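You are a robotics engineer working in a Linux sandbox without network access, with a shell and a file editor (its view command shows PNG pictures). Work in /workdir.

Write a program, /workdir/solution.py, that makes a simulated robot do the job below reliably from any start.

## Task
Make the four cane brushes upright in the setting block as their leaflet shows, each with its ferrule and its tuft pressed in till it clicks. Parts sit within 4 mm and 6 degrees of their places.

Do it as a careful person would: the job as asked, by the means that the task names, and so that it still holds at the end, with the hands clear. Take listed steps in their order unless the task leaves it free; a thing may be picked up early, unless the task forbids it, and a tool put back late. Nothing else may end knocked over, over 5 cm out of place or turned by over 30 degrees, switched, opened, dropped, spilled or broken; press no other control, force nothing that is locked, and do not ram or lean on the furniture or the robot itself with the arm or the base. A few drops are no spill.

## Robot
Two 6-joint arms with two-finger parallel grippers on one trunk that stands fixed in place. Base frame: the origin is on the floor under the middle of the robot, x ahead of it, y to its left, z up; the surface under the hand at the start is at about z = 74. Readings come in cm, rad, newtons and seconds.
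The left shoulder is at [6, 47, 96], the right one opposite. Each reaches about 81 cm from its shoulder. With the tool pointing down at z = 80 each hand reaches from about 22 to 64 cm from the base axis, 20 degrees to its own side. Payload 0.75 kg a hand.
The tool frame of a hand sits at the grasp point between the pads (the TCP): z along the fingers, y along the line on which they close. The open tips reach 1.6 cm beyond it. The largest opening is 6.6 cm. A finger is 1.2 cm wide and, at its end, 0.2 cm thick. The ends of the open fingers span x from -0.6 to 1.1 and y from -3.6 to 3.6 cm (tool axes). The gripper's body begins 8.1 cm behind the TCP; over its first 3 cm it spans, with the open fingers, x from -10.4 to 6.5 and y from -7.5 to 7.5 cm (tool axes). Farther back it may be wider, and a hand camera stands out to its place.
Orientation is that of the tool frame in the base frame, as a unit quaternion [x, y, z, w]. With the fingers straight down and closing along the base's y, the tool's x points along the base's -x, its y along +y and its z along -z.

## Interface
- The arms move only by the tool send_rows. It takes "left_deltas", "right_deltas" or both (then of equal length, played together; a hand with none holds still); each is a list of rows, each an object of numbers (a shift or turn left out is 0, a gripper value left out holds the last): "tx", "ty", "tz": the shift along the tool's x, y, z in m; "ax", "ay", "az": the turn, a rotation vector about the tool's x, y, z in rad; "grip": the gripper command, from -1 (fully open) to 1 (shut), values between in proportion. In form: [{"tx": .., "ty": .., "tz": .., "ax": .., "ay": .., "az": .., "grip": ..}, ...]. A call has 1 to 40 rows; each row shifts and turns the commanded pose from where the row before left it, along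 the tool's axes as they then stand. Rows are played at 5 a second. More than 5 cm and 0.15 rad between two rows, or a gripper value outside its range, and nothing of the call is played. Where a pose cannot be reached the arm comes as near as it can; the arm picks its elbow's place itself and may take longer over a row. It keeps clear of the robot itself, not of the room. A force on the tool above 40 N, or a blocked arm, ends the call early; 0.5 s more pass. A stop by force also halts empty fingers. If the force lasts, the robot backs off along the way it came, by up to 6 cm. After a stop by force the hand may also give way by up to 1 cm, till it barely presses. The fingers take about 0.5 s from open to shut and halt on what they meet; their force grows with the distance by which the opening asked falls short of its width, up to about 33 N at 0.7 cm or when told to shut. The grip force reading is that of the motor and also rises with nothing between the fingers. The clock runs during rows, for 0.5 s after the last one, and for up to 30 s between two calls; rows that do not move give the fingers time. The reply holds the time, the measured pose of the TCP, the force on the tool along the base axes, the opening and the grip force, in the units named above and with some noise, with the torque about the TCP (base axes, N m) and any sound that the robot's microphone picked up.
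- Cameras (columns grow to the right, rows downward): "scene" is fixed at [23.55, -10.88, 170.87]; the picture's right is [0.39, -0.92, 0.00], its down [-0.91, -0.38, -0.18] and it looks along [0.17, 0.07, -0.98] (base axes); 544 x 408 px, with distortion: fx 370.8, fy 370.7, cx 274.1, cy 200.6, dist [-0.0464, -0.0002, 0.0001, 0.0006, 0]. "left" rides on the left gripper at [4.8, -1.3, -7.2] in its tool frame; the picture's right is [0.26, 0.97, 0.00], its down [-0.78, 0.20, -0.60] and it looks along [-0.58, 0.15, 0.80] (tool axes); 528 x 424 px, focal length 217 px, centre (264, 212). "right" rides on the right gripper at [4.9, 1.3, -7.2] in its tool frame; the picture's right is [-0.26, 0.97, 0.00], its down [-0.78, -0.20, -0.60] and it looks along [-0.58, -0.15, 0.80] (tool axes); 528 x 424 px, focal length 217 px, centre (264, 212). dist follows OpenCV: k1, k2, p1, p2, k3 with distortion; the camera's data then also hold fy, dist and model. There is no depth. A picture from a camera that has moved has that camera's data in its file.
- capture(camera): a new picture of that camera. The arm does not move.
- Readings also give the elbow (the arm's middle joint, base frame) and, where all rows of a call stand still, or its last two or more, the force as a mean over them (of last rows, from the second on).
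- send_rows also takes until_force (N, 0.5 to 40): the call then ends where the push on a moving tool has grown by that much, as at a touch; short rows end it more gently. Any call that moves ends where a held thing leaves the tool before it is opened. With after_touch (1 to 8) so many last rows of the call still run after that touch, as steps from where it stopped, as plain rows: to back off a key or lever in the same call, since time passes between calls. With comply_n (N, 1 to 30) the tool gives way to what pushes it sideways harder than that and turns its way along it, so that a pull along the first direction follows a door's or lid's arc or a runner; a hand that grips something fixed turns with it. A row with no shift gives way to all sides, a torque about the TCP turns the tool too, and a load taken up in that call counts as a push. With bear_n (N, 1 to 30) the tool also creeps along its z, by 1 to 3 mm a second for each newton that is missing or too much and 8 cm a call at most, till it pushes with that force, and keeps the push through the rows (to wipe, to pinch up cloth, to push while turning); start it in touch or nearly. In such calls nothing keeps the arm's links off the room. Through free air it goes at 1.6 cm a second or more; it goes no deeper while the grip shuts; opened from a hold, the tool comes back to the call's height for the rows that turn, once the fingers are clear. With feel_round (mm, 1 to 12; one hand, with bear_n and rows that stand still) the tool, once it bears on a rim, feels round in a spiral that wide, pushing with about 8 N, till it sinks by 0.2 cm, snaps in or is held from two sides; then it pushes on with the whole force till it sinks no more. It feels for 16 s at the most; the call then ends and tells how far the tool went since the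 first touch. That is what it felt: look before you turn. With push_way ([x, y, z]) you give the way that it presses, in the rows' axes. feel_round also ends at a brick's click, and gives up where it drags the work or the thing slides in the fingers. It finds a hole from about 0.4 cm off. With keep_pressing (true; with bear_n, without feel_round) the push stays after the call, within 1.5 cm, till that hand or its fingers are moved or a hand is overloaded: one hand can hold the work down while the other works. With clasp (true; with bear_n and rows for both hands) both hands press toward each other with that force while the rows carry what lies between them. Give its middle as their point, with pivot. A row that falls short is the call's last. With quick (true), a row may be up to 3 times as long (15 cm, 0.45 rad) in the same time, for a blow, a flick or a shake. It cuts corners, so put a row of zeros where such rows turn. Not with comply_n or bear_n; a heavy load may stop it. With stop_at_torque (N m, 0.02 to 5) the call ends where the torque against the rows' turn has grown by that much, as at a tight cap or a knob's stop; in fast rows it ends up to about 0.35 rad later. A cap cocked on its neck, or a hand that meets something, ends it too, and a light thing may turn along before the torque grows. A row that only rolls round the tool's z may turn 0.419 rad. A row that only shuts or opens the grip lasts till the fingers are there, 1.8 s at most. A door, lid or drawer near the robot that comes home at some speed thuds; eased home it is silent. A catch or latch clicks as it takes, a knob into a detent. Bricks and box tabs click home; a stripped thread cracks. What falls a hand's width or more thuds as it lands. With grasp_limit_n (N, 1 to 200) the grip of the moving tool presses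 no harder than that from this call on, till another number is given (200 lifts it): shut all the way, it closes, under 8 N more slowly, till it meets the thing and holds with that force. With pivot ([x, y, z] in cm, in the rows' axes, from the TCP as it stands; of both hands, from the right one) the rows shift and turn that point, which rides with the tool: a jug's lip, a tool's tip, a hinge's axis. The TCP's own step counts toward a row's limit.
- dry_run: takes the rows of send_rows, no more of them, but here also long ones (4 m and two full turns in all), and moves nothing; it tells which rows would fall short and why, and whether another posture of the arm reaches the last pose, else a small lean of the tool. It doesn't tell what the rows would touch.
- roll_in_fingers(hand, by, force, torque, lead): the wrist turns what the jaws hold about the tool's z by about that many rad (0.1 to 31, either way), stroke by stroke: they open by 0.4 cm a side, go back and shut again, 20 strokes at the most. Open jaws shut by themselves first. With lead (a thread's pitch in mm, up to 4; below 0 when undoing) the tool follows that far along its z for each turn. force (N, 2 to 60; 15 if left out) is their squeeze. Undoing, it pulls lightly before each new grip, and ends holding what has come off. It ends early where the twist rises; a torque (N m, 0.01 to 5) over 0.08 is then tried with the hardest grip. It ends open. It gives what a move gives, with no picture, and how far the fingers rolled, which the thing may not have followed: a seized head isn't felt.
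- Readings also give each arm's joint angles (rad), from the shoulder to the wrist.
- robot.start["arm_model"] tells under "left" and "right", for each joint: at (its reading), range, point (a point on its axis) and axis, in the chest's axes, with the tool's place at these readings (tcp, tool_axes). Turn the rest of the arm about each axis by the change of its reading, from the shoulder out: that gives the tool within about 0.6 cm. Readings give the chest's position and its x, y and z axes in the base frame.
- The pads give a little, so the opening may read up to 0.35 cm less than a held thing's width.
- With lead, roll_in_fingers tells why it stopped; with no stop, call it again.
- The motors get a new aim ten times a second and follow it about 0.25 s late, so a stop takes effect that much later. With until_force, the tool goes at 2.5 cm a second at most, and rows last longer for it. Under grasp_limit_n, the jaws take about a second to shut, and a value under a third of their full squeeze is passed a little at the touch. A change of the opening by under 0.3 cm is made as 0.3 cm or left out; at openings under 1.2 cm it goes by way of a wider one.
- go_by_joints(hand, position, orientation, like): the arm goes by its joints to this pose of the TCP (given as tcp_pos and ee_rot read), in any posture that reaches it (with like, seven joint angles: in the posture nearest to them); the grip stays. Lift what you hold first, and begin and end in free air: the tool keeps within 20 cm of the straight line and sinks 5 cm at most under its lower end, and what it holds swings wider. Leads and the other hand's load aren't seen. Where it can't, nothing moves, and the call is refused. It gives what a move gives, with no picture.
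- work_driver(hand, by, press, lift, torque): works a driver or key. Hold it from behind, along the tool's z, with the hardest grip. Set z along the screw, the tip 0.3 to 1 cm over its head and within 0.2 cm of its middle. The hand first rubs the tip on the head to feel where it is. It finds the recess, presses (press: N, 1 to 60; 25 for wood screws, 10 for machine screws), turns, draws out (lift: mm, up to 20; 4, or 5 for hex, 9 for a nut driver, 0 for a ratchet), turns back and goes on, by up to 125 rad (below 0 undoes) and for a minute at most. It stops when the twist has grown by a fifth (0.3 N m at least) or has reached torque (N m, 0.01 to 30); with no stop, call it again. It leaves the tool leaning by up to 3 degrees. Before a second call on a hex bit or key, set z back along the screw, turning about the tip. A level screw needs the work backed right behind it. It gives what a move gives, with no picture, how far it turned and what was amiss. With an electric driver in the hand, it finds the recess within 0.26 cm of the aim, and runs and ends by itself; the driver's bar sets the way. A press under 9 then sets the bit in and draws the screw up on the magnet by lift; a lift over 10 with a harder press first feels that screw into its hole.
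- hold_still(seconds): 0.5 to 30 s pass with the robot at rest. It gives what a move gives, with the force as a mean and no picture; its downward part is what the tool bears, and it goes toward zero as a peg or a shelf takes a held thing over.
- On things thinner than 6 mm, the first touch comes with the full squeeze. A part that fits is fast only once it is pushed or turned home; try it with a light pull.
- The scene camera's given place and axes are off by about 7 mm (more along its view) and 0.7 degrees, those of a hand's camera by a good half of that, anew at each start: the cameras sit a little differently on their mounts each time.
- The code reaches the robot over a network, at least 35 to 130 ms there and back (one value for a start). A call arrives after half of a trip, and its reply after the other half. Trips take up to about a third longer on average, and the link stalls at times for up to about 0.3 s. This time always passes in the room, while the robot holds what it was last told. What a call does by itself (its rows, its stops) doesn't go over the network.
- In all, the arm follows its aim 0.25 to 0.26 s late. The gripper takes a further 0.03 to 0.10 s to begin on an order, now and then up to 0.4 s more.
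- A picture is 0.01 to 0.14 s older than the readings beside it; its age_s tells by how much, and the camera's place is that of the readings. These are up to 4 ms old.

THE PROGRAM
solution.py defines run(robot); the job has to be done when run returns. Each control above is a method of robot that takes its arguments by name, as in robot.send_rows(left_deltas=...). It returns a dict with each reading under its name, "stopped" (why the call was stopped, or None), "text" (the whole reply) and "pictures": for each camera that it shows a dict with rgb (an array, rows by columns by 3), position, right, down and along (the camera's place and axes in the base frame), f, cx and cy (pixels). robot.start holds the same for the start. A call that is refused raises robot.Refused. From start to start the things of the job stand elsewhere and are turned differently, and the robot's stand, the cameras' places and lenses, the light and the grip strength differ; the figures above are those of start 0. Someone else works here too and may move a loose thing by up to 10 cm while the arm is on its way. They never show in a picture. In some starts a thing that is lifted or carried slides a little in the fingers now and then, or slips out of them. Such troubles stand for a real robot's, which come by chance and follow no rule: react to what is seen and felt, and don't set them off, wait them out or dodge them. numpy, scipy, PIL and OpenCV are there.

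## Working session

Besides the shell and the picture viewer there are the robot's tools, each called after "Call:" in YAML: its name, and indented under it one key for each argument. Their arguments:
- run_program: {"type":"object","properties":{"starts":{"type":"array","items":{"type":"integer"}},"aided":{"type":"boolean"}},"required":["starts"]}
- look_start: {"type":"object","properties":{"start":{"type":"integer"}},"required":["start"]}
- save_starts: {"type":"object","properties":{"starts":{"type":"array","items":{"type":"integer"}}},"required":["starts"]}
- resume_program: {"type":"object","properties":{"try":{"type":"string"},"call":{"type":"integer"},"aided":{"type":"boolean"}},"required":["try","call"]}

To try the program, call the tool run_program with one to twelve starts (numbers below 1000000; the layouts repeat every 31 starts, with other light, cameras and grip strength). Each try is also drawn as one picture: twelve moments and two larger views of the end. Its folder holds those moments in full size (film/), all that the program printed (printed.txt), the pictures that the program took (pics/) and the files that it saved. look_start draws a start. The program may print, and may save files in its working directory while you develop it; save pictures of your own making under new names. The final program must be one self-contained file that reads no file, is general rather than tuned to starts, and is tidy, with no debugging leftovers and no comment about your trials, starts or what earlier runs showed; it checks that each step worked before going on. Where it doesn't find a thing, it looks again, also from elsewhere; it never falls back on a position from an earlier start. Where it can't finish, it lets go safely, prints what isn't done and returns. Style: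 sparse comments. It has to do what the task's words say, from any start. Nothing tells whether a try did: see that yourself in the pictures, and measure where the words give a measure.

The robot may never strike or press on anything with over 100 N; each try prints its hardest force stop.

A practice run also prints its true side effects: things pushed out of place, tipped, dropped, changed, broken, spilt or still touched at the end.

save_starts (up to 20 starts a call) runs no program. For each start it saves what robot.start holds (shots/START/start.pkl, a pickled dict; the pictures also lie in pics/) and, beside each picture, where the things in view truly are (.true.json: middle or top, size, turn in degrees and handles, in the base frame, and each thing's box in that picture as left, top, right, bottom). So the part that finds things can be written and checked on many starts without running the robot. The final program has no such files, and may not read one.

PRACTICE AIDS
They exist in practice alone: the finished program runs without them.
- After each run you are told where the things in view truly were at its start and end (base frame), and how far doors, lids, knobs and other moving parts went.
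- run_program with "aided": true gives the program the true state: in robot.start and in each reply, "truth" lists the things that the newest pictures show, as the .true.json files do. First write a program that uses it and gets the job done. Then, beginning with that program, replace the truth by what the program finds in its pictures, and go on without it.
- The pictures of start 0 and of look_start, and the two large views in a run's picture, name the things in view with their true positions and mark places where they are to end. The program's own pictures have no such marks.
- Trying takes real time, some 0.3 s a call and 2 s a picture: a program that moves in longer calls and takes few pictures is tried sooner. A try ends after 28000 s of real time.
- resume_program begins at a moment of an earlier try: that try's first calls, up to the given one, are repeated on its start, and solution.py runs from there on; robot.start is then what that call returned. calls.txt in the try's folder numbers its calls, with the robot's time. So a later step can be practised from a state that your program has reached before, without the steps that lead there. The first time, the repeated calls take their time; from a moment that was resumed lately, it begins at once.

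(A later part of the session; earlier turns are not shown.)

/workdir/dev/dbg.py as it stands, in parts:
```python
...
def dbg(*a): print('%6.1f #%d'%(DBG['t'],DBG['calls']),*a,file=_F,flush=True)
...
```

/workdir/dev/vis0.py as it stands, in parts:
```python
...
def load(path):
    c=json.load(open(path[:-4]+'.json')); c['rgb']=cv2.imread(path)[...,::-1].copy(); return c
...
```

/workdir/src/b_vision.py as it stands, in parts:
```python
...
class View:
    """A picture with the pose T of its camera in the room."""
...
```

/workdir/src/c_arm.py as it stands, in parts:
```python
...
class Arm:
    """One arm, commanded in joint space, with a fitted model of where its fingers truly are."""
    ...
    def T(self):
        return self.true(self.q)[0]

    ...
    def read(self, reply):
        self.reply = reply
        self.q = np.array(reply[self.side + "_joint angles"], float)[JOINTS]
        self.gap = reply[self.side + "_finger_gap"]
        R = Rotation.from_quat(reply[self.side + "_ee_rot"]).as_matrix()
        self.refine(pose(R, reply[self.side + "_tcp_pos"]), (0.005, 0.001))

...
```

```bash
cd /workdir && python3 dev/show.py 007_start1 30 34 39 49 55 59 65 72 86 -s 1 -c 3 && python3 - <<'E'
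import pickle,numpy as np
np.set_printoptions(precision=2,suppress=True,linewidth=200)
D=pickle.load(open('runs/007_start1/dbg.pkl','rb'))
for i,(n,k,r) in enumerate(D['log'],1):
    if 64<=i<=88 and n=='send_rows':
        rows=k.get('right_deltas') or k.get('left_deltas')
        s=np.array([[x.get(a,0) for a in ('tx','ty','tz','ax','ay','az')] for x in rows]).sum(0)
        print(i,len(rows),s*[100,100,100,1000,1000,1000],r['right_tcp_pos'],r['right_joint angles'],r['right_ft_force'],r['time_s'])
print(D['log'][80][2]['text'])
E
```

```text
64 2 [-0.53 -0.03 -0.68  3.08  3.88 -4.53] [60.56, 0.12, 86.21] [0.709, 1.009, 0.0, 0.791, 0.028, 0.545, 0.04] [17.9, 16.1, 0.0] 80.5
66 4 [ 2.45 -0.14  2.63 -3.19 20.75 -1.99] [60.55, 0.24, 84.32] [0.709, 1.047, 0.0, 0.775, 0.038, 0.532, 0.031] [-15.8, -12.7, 3.5] 82.3
67 2 [ -1.84  -0.    -1.29   2.83 -32.6    0.45] [60.78, 0.21, 84.49] [0.707, 1.047, 0.0, 0.771, 0.028, 0.525, 0.033] [1.2, 1.1, 0.1] 83.2
68 2 [ 0.03  0.11 -0.21 -4.24 11.66 12.13] [60.65, 0.06, 84.35] [0.707, 1.047, 0.0, 0.77, 0.028, 0.545, 0.047] [-1.6, -1.6, -0.2] 84.2
69 2 [  0.1    0.05  -0.01  -1.47  -2.45 -10.16] [60.69, 0.23, 84.76] [0.707, 1.042, 0.0, 0.771, 0.04, 0.534, 0.035] [18.6, 16.4, 0.2] 85.2
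70 2 [-0.01 -0.05  0.01  2.95 -1.14 -5.66] [60.72, 0.19, 84.77] [0.707, 1.042, 0.0, 0.771, 0.038, 0.536, 0.031] [2.2, 3.6, 0.1] 86.2
71 2 [-0.   -0.01  0.02  1.11 -1.52 -0.22] [60.73, 0.18, 84.8] [0.705, 1.042, 0.0, 0.771, 0.038, 0.536, 0.031] [10.4, 8.5, 1.1] 87.2
73 3 [ 2.52 -0.19  1.83  3.34 35.41 -0.44] [60.88, 0.1, 84.22] [0.707, 1.052, 0.0, 0.771, 0.019, 0.522, 0.047] [-2.1, 0.0, 4.7] 88.7
74 2 [-1.33  0.24 -1.24 -7.79 -9.88  0.79] [60.73, 0.13, 84.13] [0.705, 1.052, 0.0, 0.771, 0.038, 0.529, 0.026] [6.6, 5.8, -0.6] 89.7
75 2 [ -0.53   0.03  -0.3    1.61 -14.19   5.29] [60.72, 0.05, 84.18] [0.705, 1.047, 0.0, 0.782, 0.035, 0.522, 0.035] [17.2, 14.6, -0.2] 90.6
76 2 [ -1.26   0.59  -0.5   -7.09 -29.71  -4.95] [61.01, 0.22, 85.04] [0.705, 1.045, 0.0, 0.757, 0.028, 0.538, 0.04] [-3.5, -3.9, -0.7] 91.6
77 2 [ 0.38  0.1   0.16 -3.56  5.75 -1.09] [60.92, 0.29, 84.9] [0.705, 1.042, 0.0, 0.775, 0.038, 0.517, 0.033] [19.8, 16.7, 0.3] 92.6
78 3 [ 3.16 -0.26  1.8   6.56 64.42 -4.73] [60.62, 0.1, 83.9] [0.707, 1.052, 0.0, 0.775, 0.031, 0.529, 0.035] [2.0, -0.8, 3.7] 93.8
79 2 [ -1.75  -0.52  -1.08   2.57 -40.77  10.71] [60.69, 0.11, 83.94] [0.707, 1.052, 0.0, 0.775, 0.026, 0.527, 0.042] [4.6, 4.0, -0.5] 94.7
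80 2 [ 2.31 -0.2   1.75 -0.38 22.65  0.42] [60.77, 0.14, 82.78] [0.705, 1.072, 0.0, 0.78, 0.04, 0.496, 0.03] [2.2, 2.7, 4.6] 95.8
81 2 [ -1.18   0.62  -0.82  -1.8  -22.71  -3.92] [60.72, 0.09, 82.58] [0.707, 1.072, 0.0, 0.787, 0.031, 0.49, 0.037] [18.4, 15.1, -0.7] 96.8
82 2 [ 1.03 -0.05  1.28 -2.11  2.78 -2.38] [60.81, 0.19, 82.09] [0.707, 1.087, 0.0, 0.777, 0.03, 0.482, 0.038] [-17.1, -14.1, 4.0] 97.8
83 2 [ 1.32 -0.11  0.66  0.3  17.02  0.62] [60.95, 0.32, 82.11] [0.707, 1.089, 0.0, 0.778, 0.037, 0.466, 0.031] [3.1, 1.0, 7.7] 98.8
84 2 [ 0.87 -0.15  0.51  5.11 10.92  3.05] [61.08, 0.38, 82.02] [0.707, 1.089, 0.0, 0.791, 0.033, 0.435, 0.035] [-4.5, -5.9, 8.3] 99.7
85 2 [ 0.16  0.03  0.4  -2.56  5.59  5.6 ] [61.12, 0.43, 82.01] [0.707, 1.096, 0.0, 0.77, 0.031, 0.454, 0.035] [-13.0, -12.2, 12.7] 100.7
87 1 [ -2.46  -0.07  -1.54   1.78 -45.04  -7.18] [61.09, 0.42, 82.05] [0.707, 1.098, 0.0, 0.761, 0.031, 0.469, 0.037] [-3.4, -3.3, 1.6] 101.6
88 3 [0 0 0 0 0 0] [61.09, 0.43, 82.04] [0.707, 1.1, 0.0, 0.761, 0.031, 0.468, 0.037] [-4.3, -3.7, 1.6] 103.0
time_s: 96.8
left_tcp_pos: [40.07, 20.89, 96.28]
left_ee_rot: [0.306, 0.937, -0.075, 0.154]
left_ft_force: [1.1, -1.4, -2.1]
left_torque: [-0.01, -0.05, 0.05]
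left_finger_gap: 4.03
left_gripper_force: 0.1
left_joint angles: [0.632, 0.073, 0.0, 1.852, 0.059, 0.878, -0.03]
left_elbow: [12.49, 42.2, 125.5]
right_tcp_pos: [60.72, 0.09, 82.58]
right_ee_rot: [-0.293, 0.874, 0.152, 0.355]
right_ft_force: [18.4, 15.1, -0.7]
right_torque: [-0.03, 0.05, 0.03]
right_finger_gap: 1.78
right_gripper_force: 32.2
right_joint angles: [0.707, 1.072, 0.0, 0.787, 0.031, 0.49, 0.037]
right_elbow: [28.21, -28.1, 105.1]
right joints allow a turn about the tool's z of: [2.967, -2.967]
chest position: [-0.0, -0.01, 96.02]
chest axes: [[1.0, 0.0, 0.0], [0.0, 1.0, 0.0], [0.0, 0.0, 1.0]]
```

View /workdir/v/m.png

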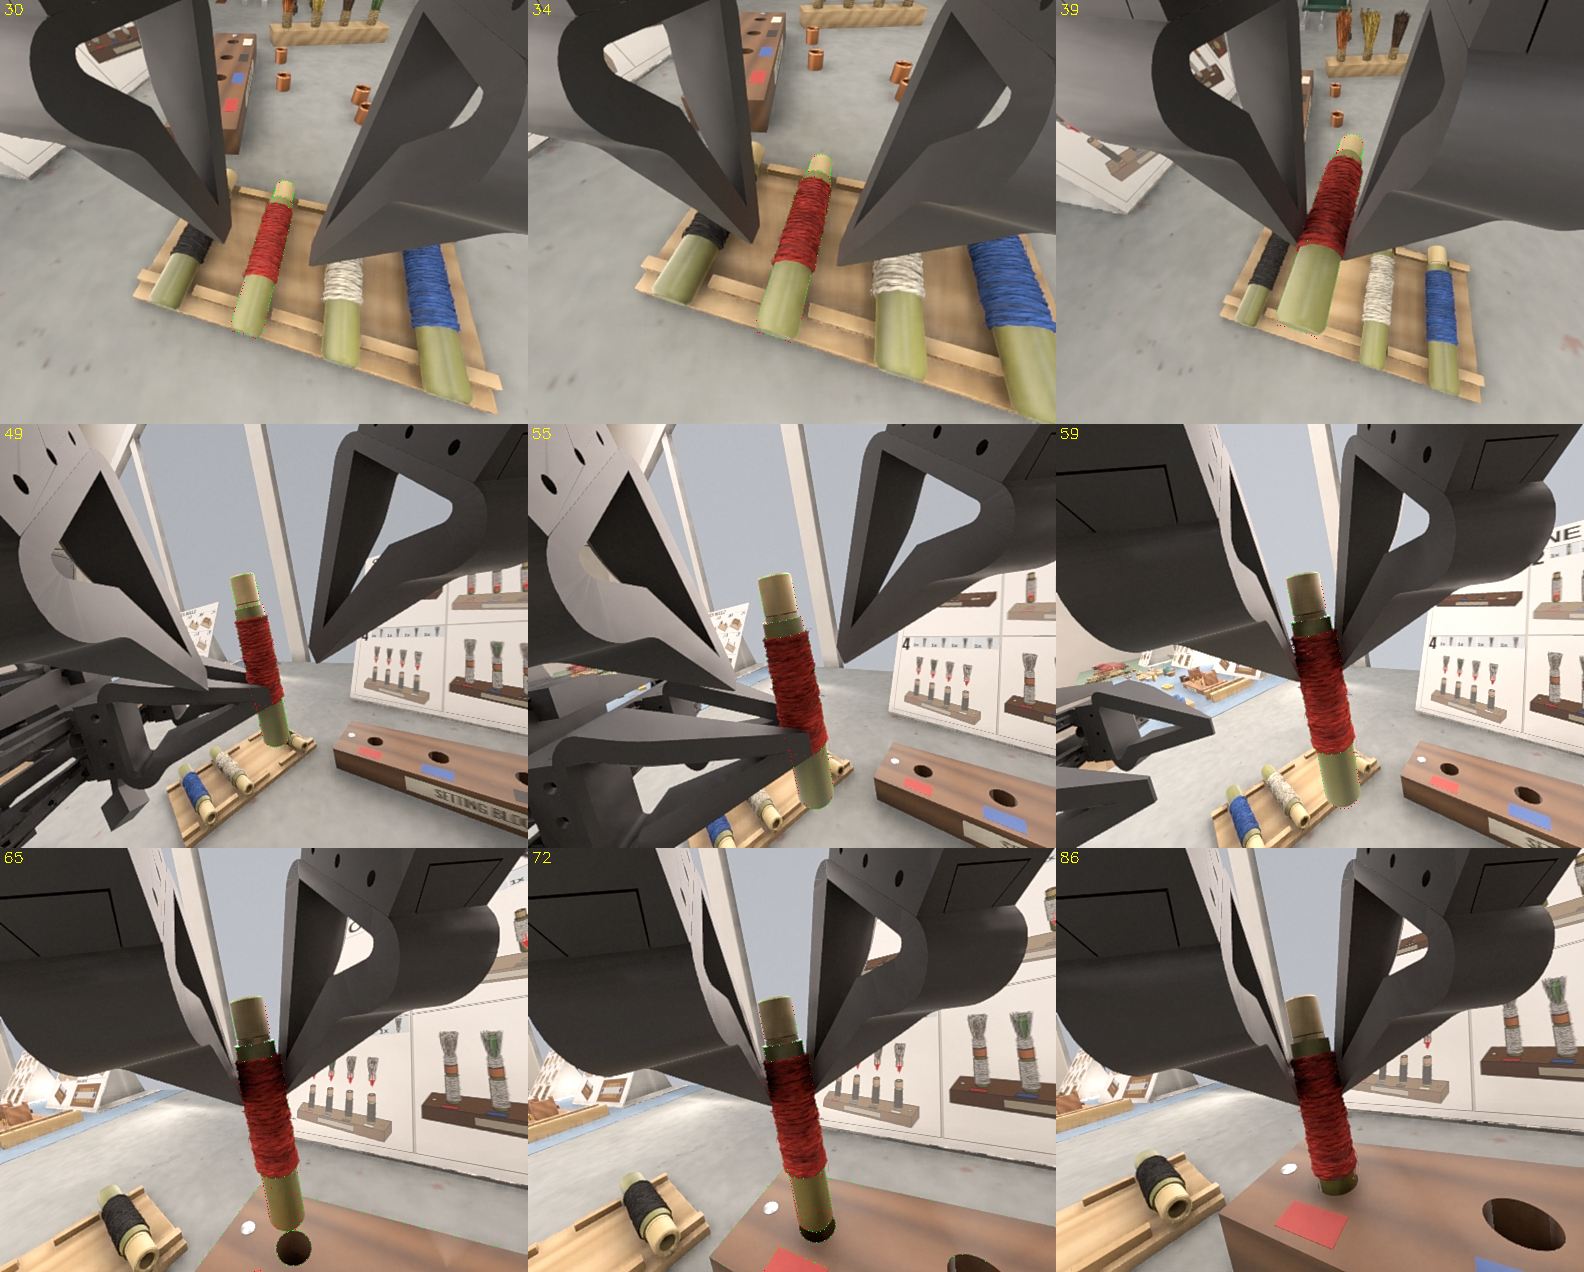

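```bash
cd /workdir && ls runs/007_start1/pics | head -8; head -c 600 runs/007_start1/calls.txt; tail -3 runs/007_start1/calls.txt; cat runs/007_start1/printed.txt | head; python3 - <<'E'
import pickle,numpy as np,json,glob
D=pickle.load(open('runs/007_start1/dbg.pkl','rb'))
print(D['log'][2][2].keys()); print(D['log'][2][2]['truth'])
print(open(sorted(glob.glob('runs/007_start1/pics/*.json'))[5]).read()[:900])
print(D['views'][30]['pic'])
S=pickle.load(open('shots/1/start.pkl','rb')); print(S['arm_model']['right'])
E
df -h /workdir | tail -1
```

```text
000_left.json
000_left.png
000_right.json
000_right.png
000_scene.json
000_scene.png
003_scene.json
003_scene.png
1 1.6 s go_by_joints
2 3.0 s go_by_joints
3 3.0 s capture
4 3.1 s capture
5 3.4 s capture
6 6.3 s send_rows
7 7.3 s send_rows
8 7.3 s capture
9 8.9 s send_rows
10 9.9 s send_rows
11 9.9 s capture
12 12.6 s send_rows
13 13.5 s send_rows
14 13.6 s capture
15 17.2 s send_rows
16 18.2 s send_rows
17 18.2 s capture
18 20.9 s send_rows
19 24.4 s send_rows
20 25.4 s send_rows
21 25.5 s capture
22 27.9 s send_rows
23 28.8 s send_rows
24 28.9 s capture
25 30.6 s send_rows
26 32.7 s send_rows
27 33.9 s send_rows
28 34.9 s send_rows
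29 35.9 s send_rows
30 35.9 s capture
31 37.3 s send_rows
32 38.3 s send90 104.7 s send_rows
91 106.0 s send_rows
92 108.6 s send_rows
dict_keys(['stopped', 'text', 'taken', 'truth'])
[{'name': 'red-bound cane', 'centre': [54.2, 15.3, 75.5], 'size': [1.9, 1.9, 10.2], 'yaw': 168.0, 'tilt': 90, 'foot_top_z': [74.3, 76.7]}, {'name': 'copper ferrule', 'centre': [53.2, -8.9, 74.9], 'size': [1.9, 1.9, 1.8], 'yaw': -62.0, 'tilt': 0, 'foot_top_z': [74.0, 75.8]}, {'name': 'blue-bound cane', 'centre': [45.3, 17.4, 75.5], 'size': [1.9, 1.9, 10.2], 'yaw': 168.0, 'tilt': 90, 'foot_top_z': [74.3, 76.7]}, {'name': 'copper ferrule', 'centre': [44.2, -1.6, 74.9], 'size': [1.9, 1.9, 1.8], 'yaw': -86.0, 'tilt': 0, 'foot_top_z': [74.0, 75.8]}, {'name': 'black-bound cane', 'centre': [58.7, 14.3, 75.5], 'size': [1.9, 1.9, 10.2], 'yaw': 168.0, 'tilt': 90, 'foot_top_z': [74.3, 76.7]}, {'name': 'copper ferrule', 'centre': [43.7, -6.0, 74.9], 'size': [1.9, 1.9, 1.8], 'yaw': -92.0, 'tilt': 0, 'foot_top_z': [74.0, 75.8]}, {'name': 'white-bound cane', 'centre': [49.7, 16.4, 75.5], 'size': [1.9, 1.9, 10.2], 'yaw': 168.0, 'tilt': 90, 'foot_top_z': [74.3, 76.7]}, {'name': 'copper ferrule', 'centre': [53.5, -18.0, 74.9], 'size': [1.9, 1.9, 1.8], 'yaw': -64.0, 'tilt': 0, 'foot_top_z': [74.0, 75.8]}, {'name': 'flax tuft', 'centre': [47.5, -28.2, 79.0], 'size': [2.8, 2.8, 8.5], 'yaw': -80.0, 'tilt': 0, 'foot_top_z': [74.8, 83.3]}, {'name': 'iris leaf tuft', 'centre': [37.2, -30.1, 79.0], 'size': [2.8, 2.8, 8.5], 'yaw': -80.0, 'tilt': 0, 'foot_top_z': [74.8, 83.3]}, {'name': 'pine needle tuft', 'centre': [52.6, -27.3, 79.0], 'size': [2.8, 2.8, 8.5], 'yaw': -80.0, 'tilt': 0, 'foot_top_z': [74.8, 83.3]}, {'name': 'coconut fibre tuft', 'centre': [42.4, -29.1, 79.0], 'size': [2.8, 2.8, 8.5], 'yaw': -80.0, 'tilt':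 0, 'foot_top_z': [74.8, 83.3]}, {'name': 'tuft holder', 'centre': [44.9, -28.7, 75.1], 'size': [4.4, 21.0, 2.2], 'yaw': -80.0, 'tilt': 0, 'foot_top_z': [74.0, 76.2]}, {'name': 'black thumb nut', 'centre': [45.2, -46.1, 74.8], 'size': [2.4, 2.4, 1.6], 'yaw': -90.0, 'tilt': 0, 'foot_top_z': [74.0, 75.6]}, {'name': 'black thumb nut', 'centre': [50.8, -46.1, 74.8], 'size': [2.4, 2.4, 1.6], 'yaw': -90.0, 'tilt': 0, 'foot_top_z': [74.0, 75.6]}, {'name': 'black thumb nut', 'centre': [45.2, -51.5, 74.8], 'size': [2.4, 2.4, 1.6], 'yaw': -90.0, 'tilt': 0, 'foot_top_z': [74.0, 75.6]}]
{"position": [30.33, -33.64, 106.68], "right": [0.2519, 0.9677, -0.0148], "down": [0.7894, -0.1966, 0.5817], "along": [0.56, -0.1582, -0.8133], "f": 216.8, "cx": 264.0, "cy": 212.0, "age_s": 0.018}
{'position': array([54.34, 22.63, 88.39]), 'right': array([ 0.9962,  0.0762, -0.0411]), 'down': array([ 0.0854, -0.7872,  0.6108]), 'along': array([ 0.0142, -0.612 , -0.7907]), 'f': 216.8, 'cx': 264.0, 'cy': 212.0, 'age_s': 0.045}
{'at': [0.71995, 0.17593, 0.0, 1.40394, 0.00052, 1.58441, 0.71576], 'range': [[-3.05433, 3.05433], [-1.81514, 1.22173], [0.0, 0.0], [0.03491, 3.10669], [-3.05433, 3.05433], [-1.8326, 2.19911], [-3.05433, 3.05433]], 'point': [[6.0, -47.0, -4.81], [6.0, -47.0, 0.0], [6.0, -47.0, 0.0], [14.35, -39.67, 28.5], [29.39, -26.49, 28.31], [36.91, -19.89, 28.22], [36.73, -20.05, 17.75]], 'axis': [[0.0, 0.0, 1.0], [-0.6594, 0.7518, 0.0], [0.0, 0.0, 0.0], [-0.6594, 0.7518, 0.0], [0.7518, 0.6593, -0.0091], [-0.6594, 0.7518, 0.0006], [-0.0175, -0.0146, -0.9997]], 'slides': [False, False, False, False, False, False, False], 'tcp': [36.57, -20.18, 8.25], 'tool_axes': [[-0.9999, -0.0032, 0.0167], [-0.0035, 0.9999, -0.0145], [-0.0167, -0.0146, -0.9998]]}
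/dev/vda        252G  1.7G   80G   2% /
```

```bash
cd /workdir && cat > dev/dbg.py <<'E'
import pickle, time, os
np.set_printoptions(precision=2,suppress=True,linewidth=200)
_F=open('dbg.txt','w')
DBG={'n':0,'truth':None,'t':0,'fits':[],'calls':0,'moves':[]}
def dbg(*a): print('%6.1f #%d'%(DBG['t'],DBG['calls']),*a,file=_F,flush=True)
def truth(name): return [t for t in (DBG['truth'] or []) if name in t['name']]
def tr(name): return [(t['name'][:8],t['centre'],t['yaw'],t['tilt']) for t in truth(name)]
class EndOfLog(BaseException): pass
class Tap:
    def __init__(s,r,replay=None):
        s._r=r; s.Refused=r.Refused; s.log=[]; s.old=[]
        if replay:
            s.dir='/workdir/runs/'+replay[0]; D=pickle.load(open(s.dir+'/dbg.pkl','rb')); s.old=D['log'][:replay[1]]; s.start=D['start']
        else: s.start=r.start
        DBG['truth']=s.start.get('truth')
    def __getattr__(s,n):
        def g(**k):
            i=DBG['calls']
            if i<len(s.old):
                assert s.old[i][0]==n,('replay differs',i,n,s.old[i][0])
                r=dict(s.old[i][2])
                if 'refused' in r:
                    DBG['calls']+=1; s.log.append(s.old[i]); raise s.Refused(r['refused'])
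                if n=='capture': r['pictures']={k['camera']:dict(r['pic'],rgb=cv2.imread(s.dir+'/v%04d.png'%(i+1))[...,::-1].copy())}
            else:
                try: r=getattr(s._r,n)(**k)
                except s.Refused as e:
                    DBG['calls']+=1; s.log.append((n,k,{'refused':str(e)})); dbg('REFUSED',n,e); raise
            DBG['calls']+=1
            if r.get('truth') is not None: DBG['truth']=r['truth']
            DBG['t']=r.get('time_s',DBG['t'])
            extra=[l for l in r['text'].split('\n') if not l.startswith(('time_s','left_','right_','chest','left joints','right joints','taken'))]
            if extra: dbg('TEXT',n,extra)
            keep={a:b for a,b in r.items() if a!='pictures'}
            if n=='capture':
                DBG['pic']=p=r['pictures'][k['camera']]; keep['pic']={a:b for a,b in p.items() if a!='rgb'}
                cv2.imwrite('v%04d.png'%DBG['calls'],np.asarray(p['rgb'])[...,::-1])
                VIEWS[DBG['calls']]=dict(side=k['camera'],truth=DBG['truth'],pic=keep['pic'])
            s.log.append((n,k,keep))
            return r
        return g
_Fit=Fit
class Fit(_Fit):
    def __init__(s,view,outline,guess,spread,*a,**k):
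        _Fit.__init__(s,view,outline,guess,spread,*a,**k)
        DBG['fits'].append(dict(id=view.id,uv=s.uv,w=s.weight,T=s.T,VT=view.T.copy(),guess=guess,sup=s.support,x=s.x,err=s.error))
_vi=View.__init__
def _v(self,*a,**k):
    _vi(self,*a,**k); self.id=DBG['calls']
View.__init__=_v
_look=Arm.look
VIEWS={}
def look(self,*a,**k):
    v=_look(self,*a,**k)
    VIEWS[v.id].update(T=v.T.copy(),mount=self.mount,gap=self.gap,q=self.q.copy())
    return v
Arm.look=look
_play=Arm.play
def play(self,commands,*a,**k):
    q0,c0=self.q.copy(),self.command.copy()
    try: return _play(self,commands,*a,**k)
    finally: DBG['moves'].append(dict(n=DBG['calls'],side=self.side,q0=q0,c0=c0,cs=np.array(commands),q=self.q.copy(),c=self.command.copy(),T=self.T))
Arm.play=play
_run=run
def run(robot):
    tap=Tap(robot,globals().get('REPLAY'))
    try: _run(tap)
    finally: pickle.dump(dict(views=VIEWS,fits=DBG['fits'],log=tap.log,start=tap.start,moves=DBG['moves']),open('dbg.pkl','wb'))
E
cat > dev/conv007.py <<'E'
import pickle,numpy as np,json,cv2,shutil
d='/workdir/runs/007_start1'
D=pickle.load(open(d+'/dbg.pkl','rb'))
D['start']=pickle.load(open('/workdir/shots/1/start.pkl','rb'))
for i,(n,k,r) in enumerate(D['log'],1):
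    if n=='capture':
        c=k['camera']; j=json.load(open(d+'/pics/%03d_%s.json'%(i,c))); r['pic']={a:(np.array(b) if isinstance(b,list) else b) for a,b in j.items()}
        shutil.copy(d+'/pics/%03d_%s.png'%(i,c),d+'/v%04d.png'%i)
pickle.dump(D,open(d+'/dbg.pkl','wb'))
E
python3 dev/conv007.py
cat > dev/offline.py <<'E'
"""python3 dev/offline.py RUN [N] [file]: replays a run's replies through solution.py"""
import sys,os,time
run=sys.argv[1]; n=int(sys.argv[2]) if len(sys.argv)>2 else 10**6
src=open(sys.argv[3] if len(sys.argv)>3 else '/workdir/solution.py').read()
os.makedirs('/workdir/runs/off',exist_ok=True); os.chdir('/workdir/runs/off')
G={'__name__':'sol'}; exec(compile(src,'solution.py','exec'),G); G['REPLAY']=(run,n)
class R:
    class Refused(Exception): pass
    def __getattr__(s,n): raise G['EndOfLog']()
t=time.time()
try: G['run'](R())
except G['EndOfLog']: print('end of log')
print('cpu',time.time()-t)
E
cat src/a_geom.py src/b_vision.py src/c_arm.py dev/exp1.py dev/dbg.py > solution.py; python3 dev/offline.py 007_start1; tail -5 runs/off/dbg.txt | cut -c1-200
python3 - <<'E'
import pickle,numpy as np
np.set_printoptions(precision=0,suppress=True,linewidth=200,formatter={'float':lambda x:'%5.0f'%x})
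D=pickle.load(open('/workdir/runs/off/dbg.pkl','rb'))
for m in D['moves']:
    if m['side']=='right' and len(m['cs']): print('%3d'%m['n'],'dq',np.clip((m['q']-m['q0'])*1000,-999,999),'lag',(m['c']-m['q'])*1000,'q',m['q'][[1,2,4]]*100)
E
```

```text
Traceback (most recent call last):
  File "/workdir/dev/conv007.py", line 7, in <module>
    c=k['camera']; j=json.load(open(d+'/pics/%03d_%s.json'%(i,c))); r['pic']={a:(np.array(b) if isinstance(b,list) else b) for a,b in j.items()}
                               ~~~~^^^^^^^^^^^^^^^^^^^^^^^^^^^^^^
FileNotFoundError: [Errno 2] No such file or directory: '/workdir/runs/007_start1/pics/011_right.json'
Traceback (most recent call last):
  File "/workdir/dev/offline.py", line 11, in <module>
    try: G['run'](R())
         ~~~~~~~~^^^^^
  File "solution.py", line 693, in run
    tap=Tap(robot,globals().get('REPLAY'))
  File "solution.py", line 640, in __init__
    s.dir='/workdir/runs/'+replay[0]; D=pickle.load(open(s.dir+'/dbg.pkl','rb')); s.old=D['log'][:replay[1]]; s.start=D['start']
                                                                                                                      ~^^^^^^^^^
KeyError: 'start'
Traceback (most recent call last):
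  File "<stdin>", line 3, in <module>
FileNotFoundError: [Errno 2] No such file or directory: '/workdir/runs/off/dbg.pkl'
```

```bash
cd /workdir && ls runs/007_start1/pics | tr '\n' ' '; python3 - <<'E'
import pickle,numpy as np,json,cv2,shutil
d='/workdir/runs/007_start1'
D=pickle.load(open(d+'/dbg.pkl','rb'))
D['start']=pickle.load(open('/workdir/shots/1/start.pkl','rb'))
for i,(n,k,r) in enumerate(D['log'],1):
    if n=='capture':
        c=k['camera']
        if i in D['views']: r['pic']=D['views'][i]['pic']; continue
        j=json.load(open(d+'/pics/%03d_%s.json'%(i,c))); r['pic']={a:(np.array(b) if isinstance(b,list) else b) for a,b in j.items()}
        shutil.copy(d+'/pics/%03d_%s.png'%(i,c),d+'/v%04d.png'%i)
pickle.dump(D,open(d+'/dbg.pkl','wb'))
E
python3 dev/offline.py 007_start1; tail -5 runs/off/dbg.txt | cut -c1-200
cat > dev/lags.py <<'E'
import pickle,numpy as np,sys
np.set_printoptions(precision=0,suppress=True,linewidth=200,formatter={'float':lambda x:'%4.0f'%x})
D=pickle.load(open('/workdir/runs/%s/dbg.pkl'%sys.argv[1],'rb'))
for m in D['moves']:
    if m['side']==sys.argv[2] and len(m['cs']) and int(sys.argv[3])<=m['n']<=int(sys.argv[4]): print('%3d'%m['n'],'dq',np.clip((m['q']-m['q0'])*1000,-999,999),'lag',(m['c']-m['q'])*1000,'q',m['q'][[1,2,4]]*100)
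E
python3 dev/lags.py off right 0 100
```

```text
000_left.json 000_left.png 000_right.json 000_right.png 000_scene.json 000_scene.png 003_scene.json 003_scene.png 004_left.json 004_left.png 005_right.json 005_right.png 008_right.json 008_right.png 012_right.json 012_right.png 015_right.json 015_right.png 019_right.json 019_right.png 024_left.json 024_left.png 027_left.json 027_left.png 035_left.json 035_left.png 039_left.json 039_left.png 045_left.json 045_left.png 050_left.json 050_left.png 058_right.json 058_right.png 065_right.json 065_right.png 070_right.json 070_right.png 077_right.json 077_right.png 085_right.json 085_right.png 102_right.json 102_right.png 105_right.json 105_right.png cpu 3.1914589405059814
  97.8 #82 -1.8 [60.69  0.48 74.63] ax [ 0.15  0.2  89.75] [-17.1, -14.1, 4.0] [  3. -14. -10.   7. -16.  -8.] [('red-boun', [60.7, 1.0, 79.7], -74.0, 1)]
  98.8 #83 -2.4 [60.89  0.68 74.66] ax [-0.42 -0.32 89.47] [3.1, 1.0, 7.7] [  3.  -6.  10.   4. -13.  -3.] [('red-boun', [60.8, 1.1, 79.7], -72.0, 1)]
  99.7 #84 -3 [61.11  0.84 74.58] ax [-1.27 -0.97 88.4 ] [-4.5, -5.9, 8.3] [ 3.  4.  4. -1. 12.  4.] [('red-boun', [60.9, 1.1, 79.7], -69.0, 3)]
 100.7 #85 -3.6 [61.12  0.84 74.56] ax [-0.96 -0.63 88.85] [-13.0, -12.2, 12.7] [ 3. 17. -6.  6.  7.  4.] [('red-boun', [60.9, 1.2, 79.7], -69.0, 4)]
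 103.0 #89 [('red-boun', [60.7, 1.0, 79.7], -69.0, 0)]
  6 dq [ 228  556 -445   -1 -651 -385] lag [  -0   -7  -21    5   -6  -14] q [  45  147   70]
  9 dq [ -42  210 -120   47 -245   21] lag [  -6  -13  -10    5  -16    4] q [  66  135   46]
 12 dq [ 283 -174 -140 -157  796  611] lag [   4  -40  -15    0    3    6] q [  49  121  125]
 15 dq [-526  -69  135  355  -23 -999] lag [  -1  -28  -11    4    3   -7] q [  42  134  123]
 18 dq [ 190 -769  866 -218 -459  931] lag [  -1  -26   13    4  -11   -1] q [ -35  221   77]
 45 dq [ 318  624 -383  276 -519 -290] lag [   9   -9  -16   -8  -12    7] q [  27  184   25]
 46 dq [  15  127 -193  -96   65   98] lag [   4   -7  -27    1    5    0] q [  39  165   31]
 47 dq [   0    2  -18    8    2   -6] lag [  -8  -34  -16   -1   -7    6] q [  40  163   31]
 48 dq [  -5   -2    6  -12    7   14] lag [  -7  -36    0   -0    0    3] q [  39  164   32]
 50 dq [  -4  102 -187  -42   97   36] lag [  -4   -8  -22  -11    2    9] q [  49  145   41]
 51 dq [  -1    0   -7   -7   -1   -3] lag [   7  -35  -19   -8   -6   12] q [  49  145   41]
 52 dq [   0   -0    0   21   10    1] lag [   9  -38    3  -11   -4   11] q [  49  145   42]
 53 dq [   1   -3    3   -9   -3  -19] lag [  10  -38    1  -14  -10   11] q [  49  145   42]
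 54 dq [   2   -2    2   -7  -13    7] lag [   9  -36   -2   -7   -5   17] q [  49  145   41]
 61 dq [-151  453 -780 -121  322  131] lag [  -4    5  -51   -2   14    5] q [  94   68   73]
 62 dq [   1   95  101   -2 -185    2] lag [  -5  -16    9   -1  -16    5] q [ 103   78   55]
 63 dq [  -1   -3    5    4  -12   -0] lag [  -5  -52    9   -0  -14    6] q [ 103   78   54]
 64 dq [  -0  -21    7   -0    6   -0] lag [  -6  -47    3   -6   -1    7] q [ 101   79   54]
 66 dq [   0   38  -18   11  -11   -9] lag [  -6  -11  -15   -6   -9    2] q [ 105   78   53]
 67 dq [  -1    1   -4  -10   -6    1] lag [  -6  -42  -12   -4   -5    9] q [ 105   77   53]
 68 dq [  -0    0   -3   -1   19   13] lag [  -5  -47   -9    6   -7    0] q [ 105   77   54]
 69 dq [  -0   -5    3   13  -10  -11] lag [  -5  -47    2   -4   -8   -0] q [ 104   77   53]
 70 dq [  -1    0   -1   -1    2   -4] lag [  -4  -47    3   -9  -11    3] q [ 104   77   54]
 71 dq [  -0   -0    0    0    0   -0] lag [  -3  -46    3  -12  -14    6] q [ 104   77   54]
 73 dq [   1   11   -3  -19  -12   14] lag [  -4  -13    6    5  -11   -9] q [ 105   77   52]
 74 dq [  -1   -0   -0   19    7  -21] lag [  -3  -43    8   -1    1    1] q [ 105   77   53]
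 75 dq [  -0   -6   10   -4   -7    9] lag [  -2  -45   -1   -2   -1    3] q [ 105   78   52]
 76 dq [   0    0  -26   -7   15    5] lag [   5  -50    5    5  -22   -2] q [ 105   76   54]
 77 dq [   0   -4   17   11  -21   -6] lag [   6  -45   -3    1   -5   -2] q [ 104   77   52]
 78 dq [   2   10    2   -8   13    1] lag [   4  -14    2    2   -2   -3] q [ 105   78   53]
 79 dq [   0    1   -1   -4   -3    8] lag [  -5  -41    8   10  -18  -10] q [ 105   77   53]
 80 dq [  -2   19    5   13  -31  -13] lag [  -4  -19   10    4  -13   -5] q [ 107   78   50]
 81 dq [   1   -0    7   -9   -6    7] lag [   4  -41    8   -0  -13    2] q [ 107   79   49]
 82 dq [   0   14  -10   -1   -8    2] lag [   3  -14  -10    7  -16   -8] q [ 109   78   48]
 83 dq [  -1    3    0    6  -17   -8] lag [   3   -6   10    4  -13   -3] q [ 109   78   47]
 84 dq [   0   -0   13   -4  -31    4] lag [   3    4    4   -1   12    4] q [ 109   79   43]
 85 dq [   0    8  -20   -1   20    0] lag [   3   17   -6    6    7    4] q [ 110   77   45]
 87 dq [   0    3  -14   -1   16    2] lag [  -0  -24    6    1  -16   -2] q [ 110   76   47]
 90 dq [  -1 -186  282    5  -87   -5] lag [   0  -42    2   -4  -13    4] q [  91  105   38]
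 91 dq [  -1  -86  -43   -5  133    7] lag [   1  -41  -22    0    2   -3] q [  83  100   51]
 92 dq [  48 -766  778  -37  269   86] lag [   9  -28   -4   -5   10    9] q [   6  178   78]
```

```bash
cd /workdir && ls runs/005*/; grep -n "def run" -A45 runs/005*/solution.py | head -70; head -50 runs/005*/printed.txt | cut -c1-200
```

```text
D.pkl
calls.txt
film
film.png
log.pkl
pics
printed.txt
solution.py
44:def run(robot):
45-    L=Arm(robot,'left'); R=Arm(robot,'right')
46-    D=[]
47-    L.go([30,40,100],down(0))
48-    R.go([50,-15,100],down(38,20))
49-    p0=np.array([60,-5.5,85.]); R0=down(37,40)
50-    R.go(p0+[0,0,8],R0)
51-    def step(p,pic=False,**k):
52-        r=R.send(R.rows(p,R0,**k)); R.cp=np.array(p); R.cR=R0
53-        c=robot.capture(camera='right') if pic else None
54-        D.append((R.cp.copy(),R0,r,c))
55-    step(p0,True)
56-    print(R.r['text'])
57-    r=robot.hold_still(seconds=2); R.read(r); print(r['text'])
58-    print(robot.dry_run(right_deltas=[{'tz':0.01}]))
59-    print(robot.dry_run(right_deltas=[{'tz':0.2}]))
60-    u=R0[:,1]; w=np.cross(u,[0,0,1])
61-    for ax in (np.array([0,0,1.]),u,w):
62-        for i,s in enumerate(list(range(1,8))+list(range(6,-8,-1))+list(range(-6,1))):
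63-            step(p0+ax*s*0.2,i%3==0)
64-    for g in (-0.5,0,0.3,0.5,0.7,1,-1):
65-        r=R.send([{'grip':g}]); print(g,R.gap,r['right_gripper_force'],r['time_s']); R.shot()
66-    pickle.dump(D,open('D.pkl','wb'))
67-    R.go([55,-12,90],down(30,0)); R.shot()
68-    R.go([58,-17,84],down(20,15)); R.shot()
69-    R.go([55,-8,84],down(0,20)); R.shot()
70-    R.go([55,-8,92],down(0,20)); R.shot()
71-    save()
left cmd [ 30  40 100] err [ 0.15 -0.32 -0.1 ] [-0.3  0.2  0.2] f [ 5.7 -2.2  1.2] q [0.29, -0.328, 0.0, 2.115, 0.007, 1.356, 0.29] None 2.2 []
right cmd [ 50 -15 100] err [-0.12 -0.16 -0.17] [-0.2  1.  -0.3] f [-10.2  -8.4  -2.7] q [0.621, 0.424, 0.0, 1.222, 0.021, 1.164, -0.042] None 4.6 []
right cmd [60.  -5.5 93. ] err [-0.09 -0.18 -0.3 ] [-0.6  1.3 -0.1] f [-13.5 -10.8  -1.1] q [0.654, 0.805, 0.0, 0.908, -0.003, 0.754, 0.012] None 6.4 []
time_s: 7.7
left_tcp_pos: [30.02, 39.72, 99.86]
left_ee_rot: [0.001, 1.0, -0.005, 0.0]
left_ft_force: [3.7, -2.3, 0.9]
left_torque: [0.08, 0.06, 0.04]
left_finger_gap: 6.6
left_gripper_force: 0.0
left_joint angles: [0.286, -0.335, 0.0, 2.122, 0.01, 1.351, 0.281]
left_elbow: [1.89, 48.23, 126.29]
right_tcp_pos: [60.25, -5.39, 85.47]
right_ee_rot: [-0.296, 0.891, 0.112, 0.324]
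right_ft_force: [2.3, 1.0, 2.8]
right_torque: [-0.1, 0.05, 0.04]
right_finger_gap: 6.6
right_gripper_force: 0.1
right_joint angles: [0.654, 0.89, 0.0, 1.004, -0.005, 0.548, 0.016]
right_elbow: [27.48, -30.51, 110.28]
right joints allow a turn about the tool's z of: [2.967, -2.967]
chest position: [-0.01, -0.01, 96.01]
chest axes: [[1.0, 0.0, 0.0], [0.0, 1.0, 0.0], [0.0, 0.0, 1.0]]
time_s: 10.4
left_tcp_pos: [30.01, 39.73, 99.85]
left_ee_rot: [0.001, 1.0, -0.005, 0.0]
left_ft_force: [3.4, -1.9, 0.6]
left_mean force: [3.89, -2.17, 1.49]
left_torque: [0.09, 0.05, 0.09]
left_finger_gap: 6.6
left_gripper_force: 0.2
left_joint angles: [0.286, -0.335, 0.0, 2.124, 0.01, 1.351, 0.281]
left_elbow: [1.89, 48.23, 126.29]
right_tcp_pos: [60.21, -5.41, 85.21]
right_ee_rot: [-0.297, 0.892, 0.111, 0.323]
right_ft_force: [-2.0, -1.6, 3.6]
right_mean force: [-1.23, -1.7, 3.08]
right_torque: [-0.07, 0.01, 0.06]
right_finger_gap: 6.6
right_gripper_force: 0.1
right_joint angles: [0.656, 0.892, 0.0, 1.005, -0.005, 0.548, 0.016]
right_elbow: [27.51, -30.49, 110.21]
chest position: [-0.01, -0.01, 96.01]
chest axes: [[1.0, 0.0, 0.0], [0.0, 1.0, 0.0], [0.0, 0.0, 1.0]]
{'stopped': None, 'text': 'every row is in reach', 'every row is in reach': '', 'truth': [{'name': 'red-bound cane', 'centre': [57.0, 19.3, 75.5], 'size': [1.9, 1.9, 10.2], 'yaw': -173.0, 'tilt': 90, 
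{'stopped': None, 'text': 'right hand would fall short: row 1 (row 1: joint 2 at its end (1 is at the shoulder); short by 13.2 cm and 0.0 rad; no clear posture reaches the last pose from here)', 'righ
-0.5 5.0 0.2 83.3
0 3.3 0.0 84.4
0.3 2.3 0.0 85.5
0.5 1.7 0.0 86.7
```

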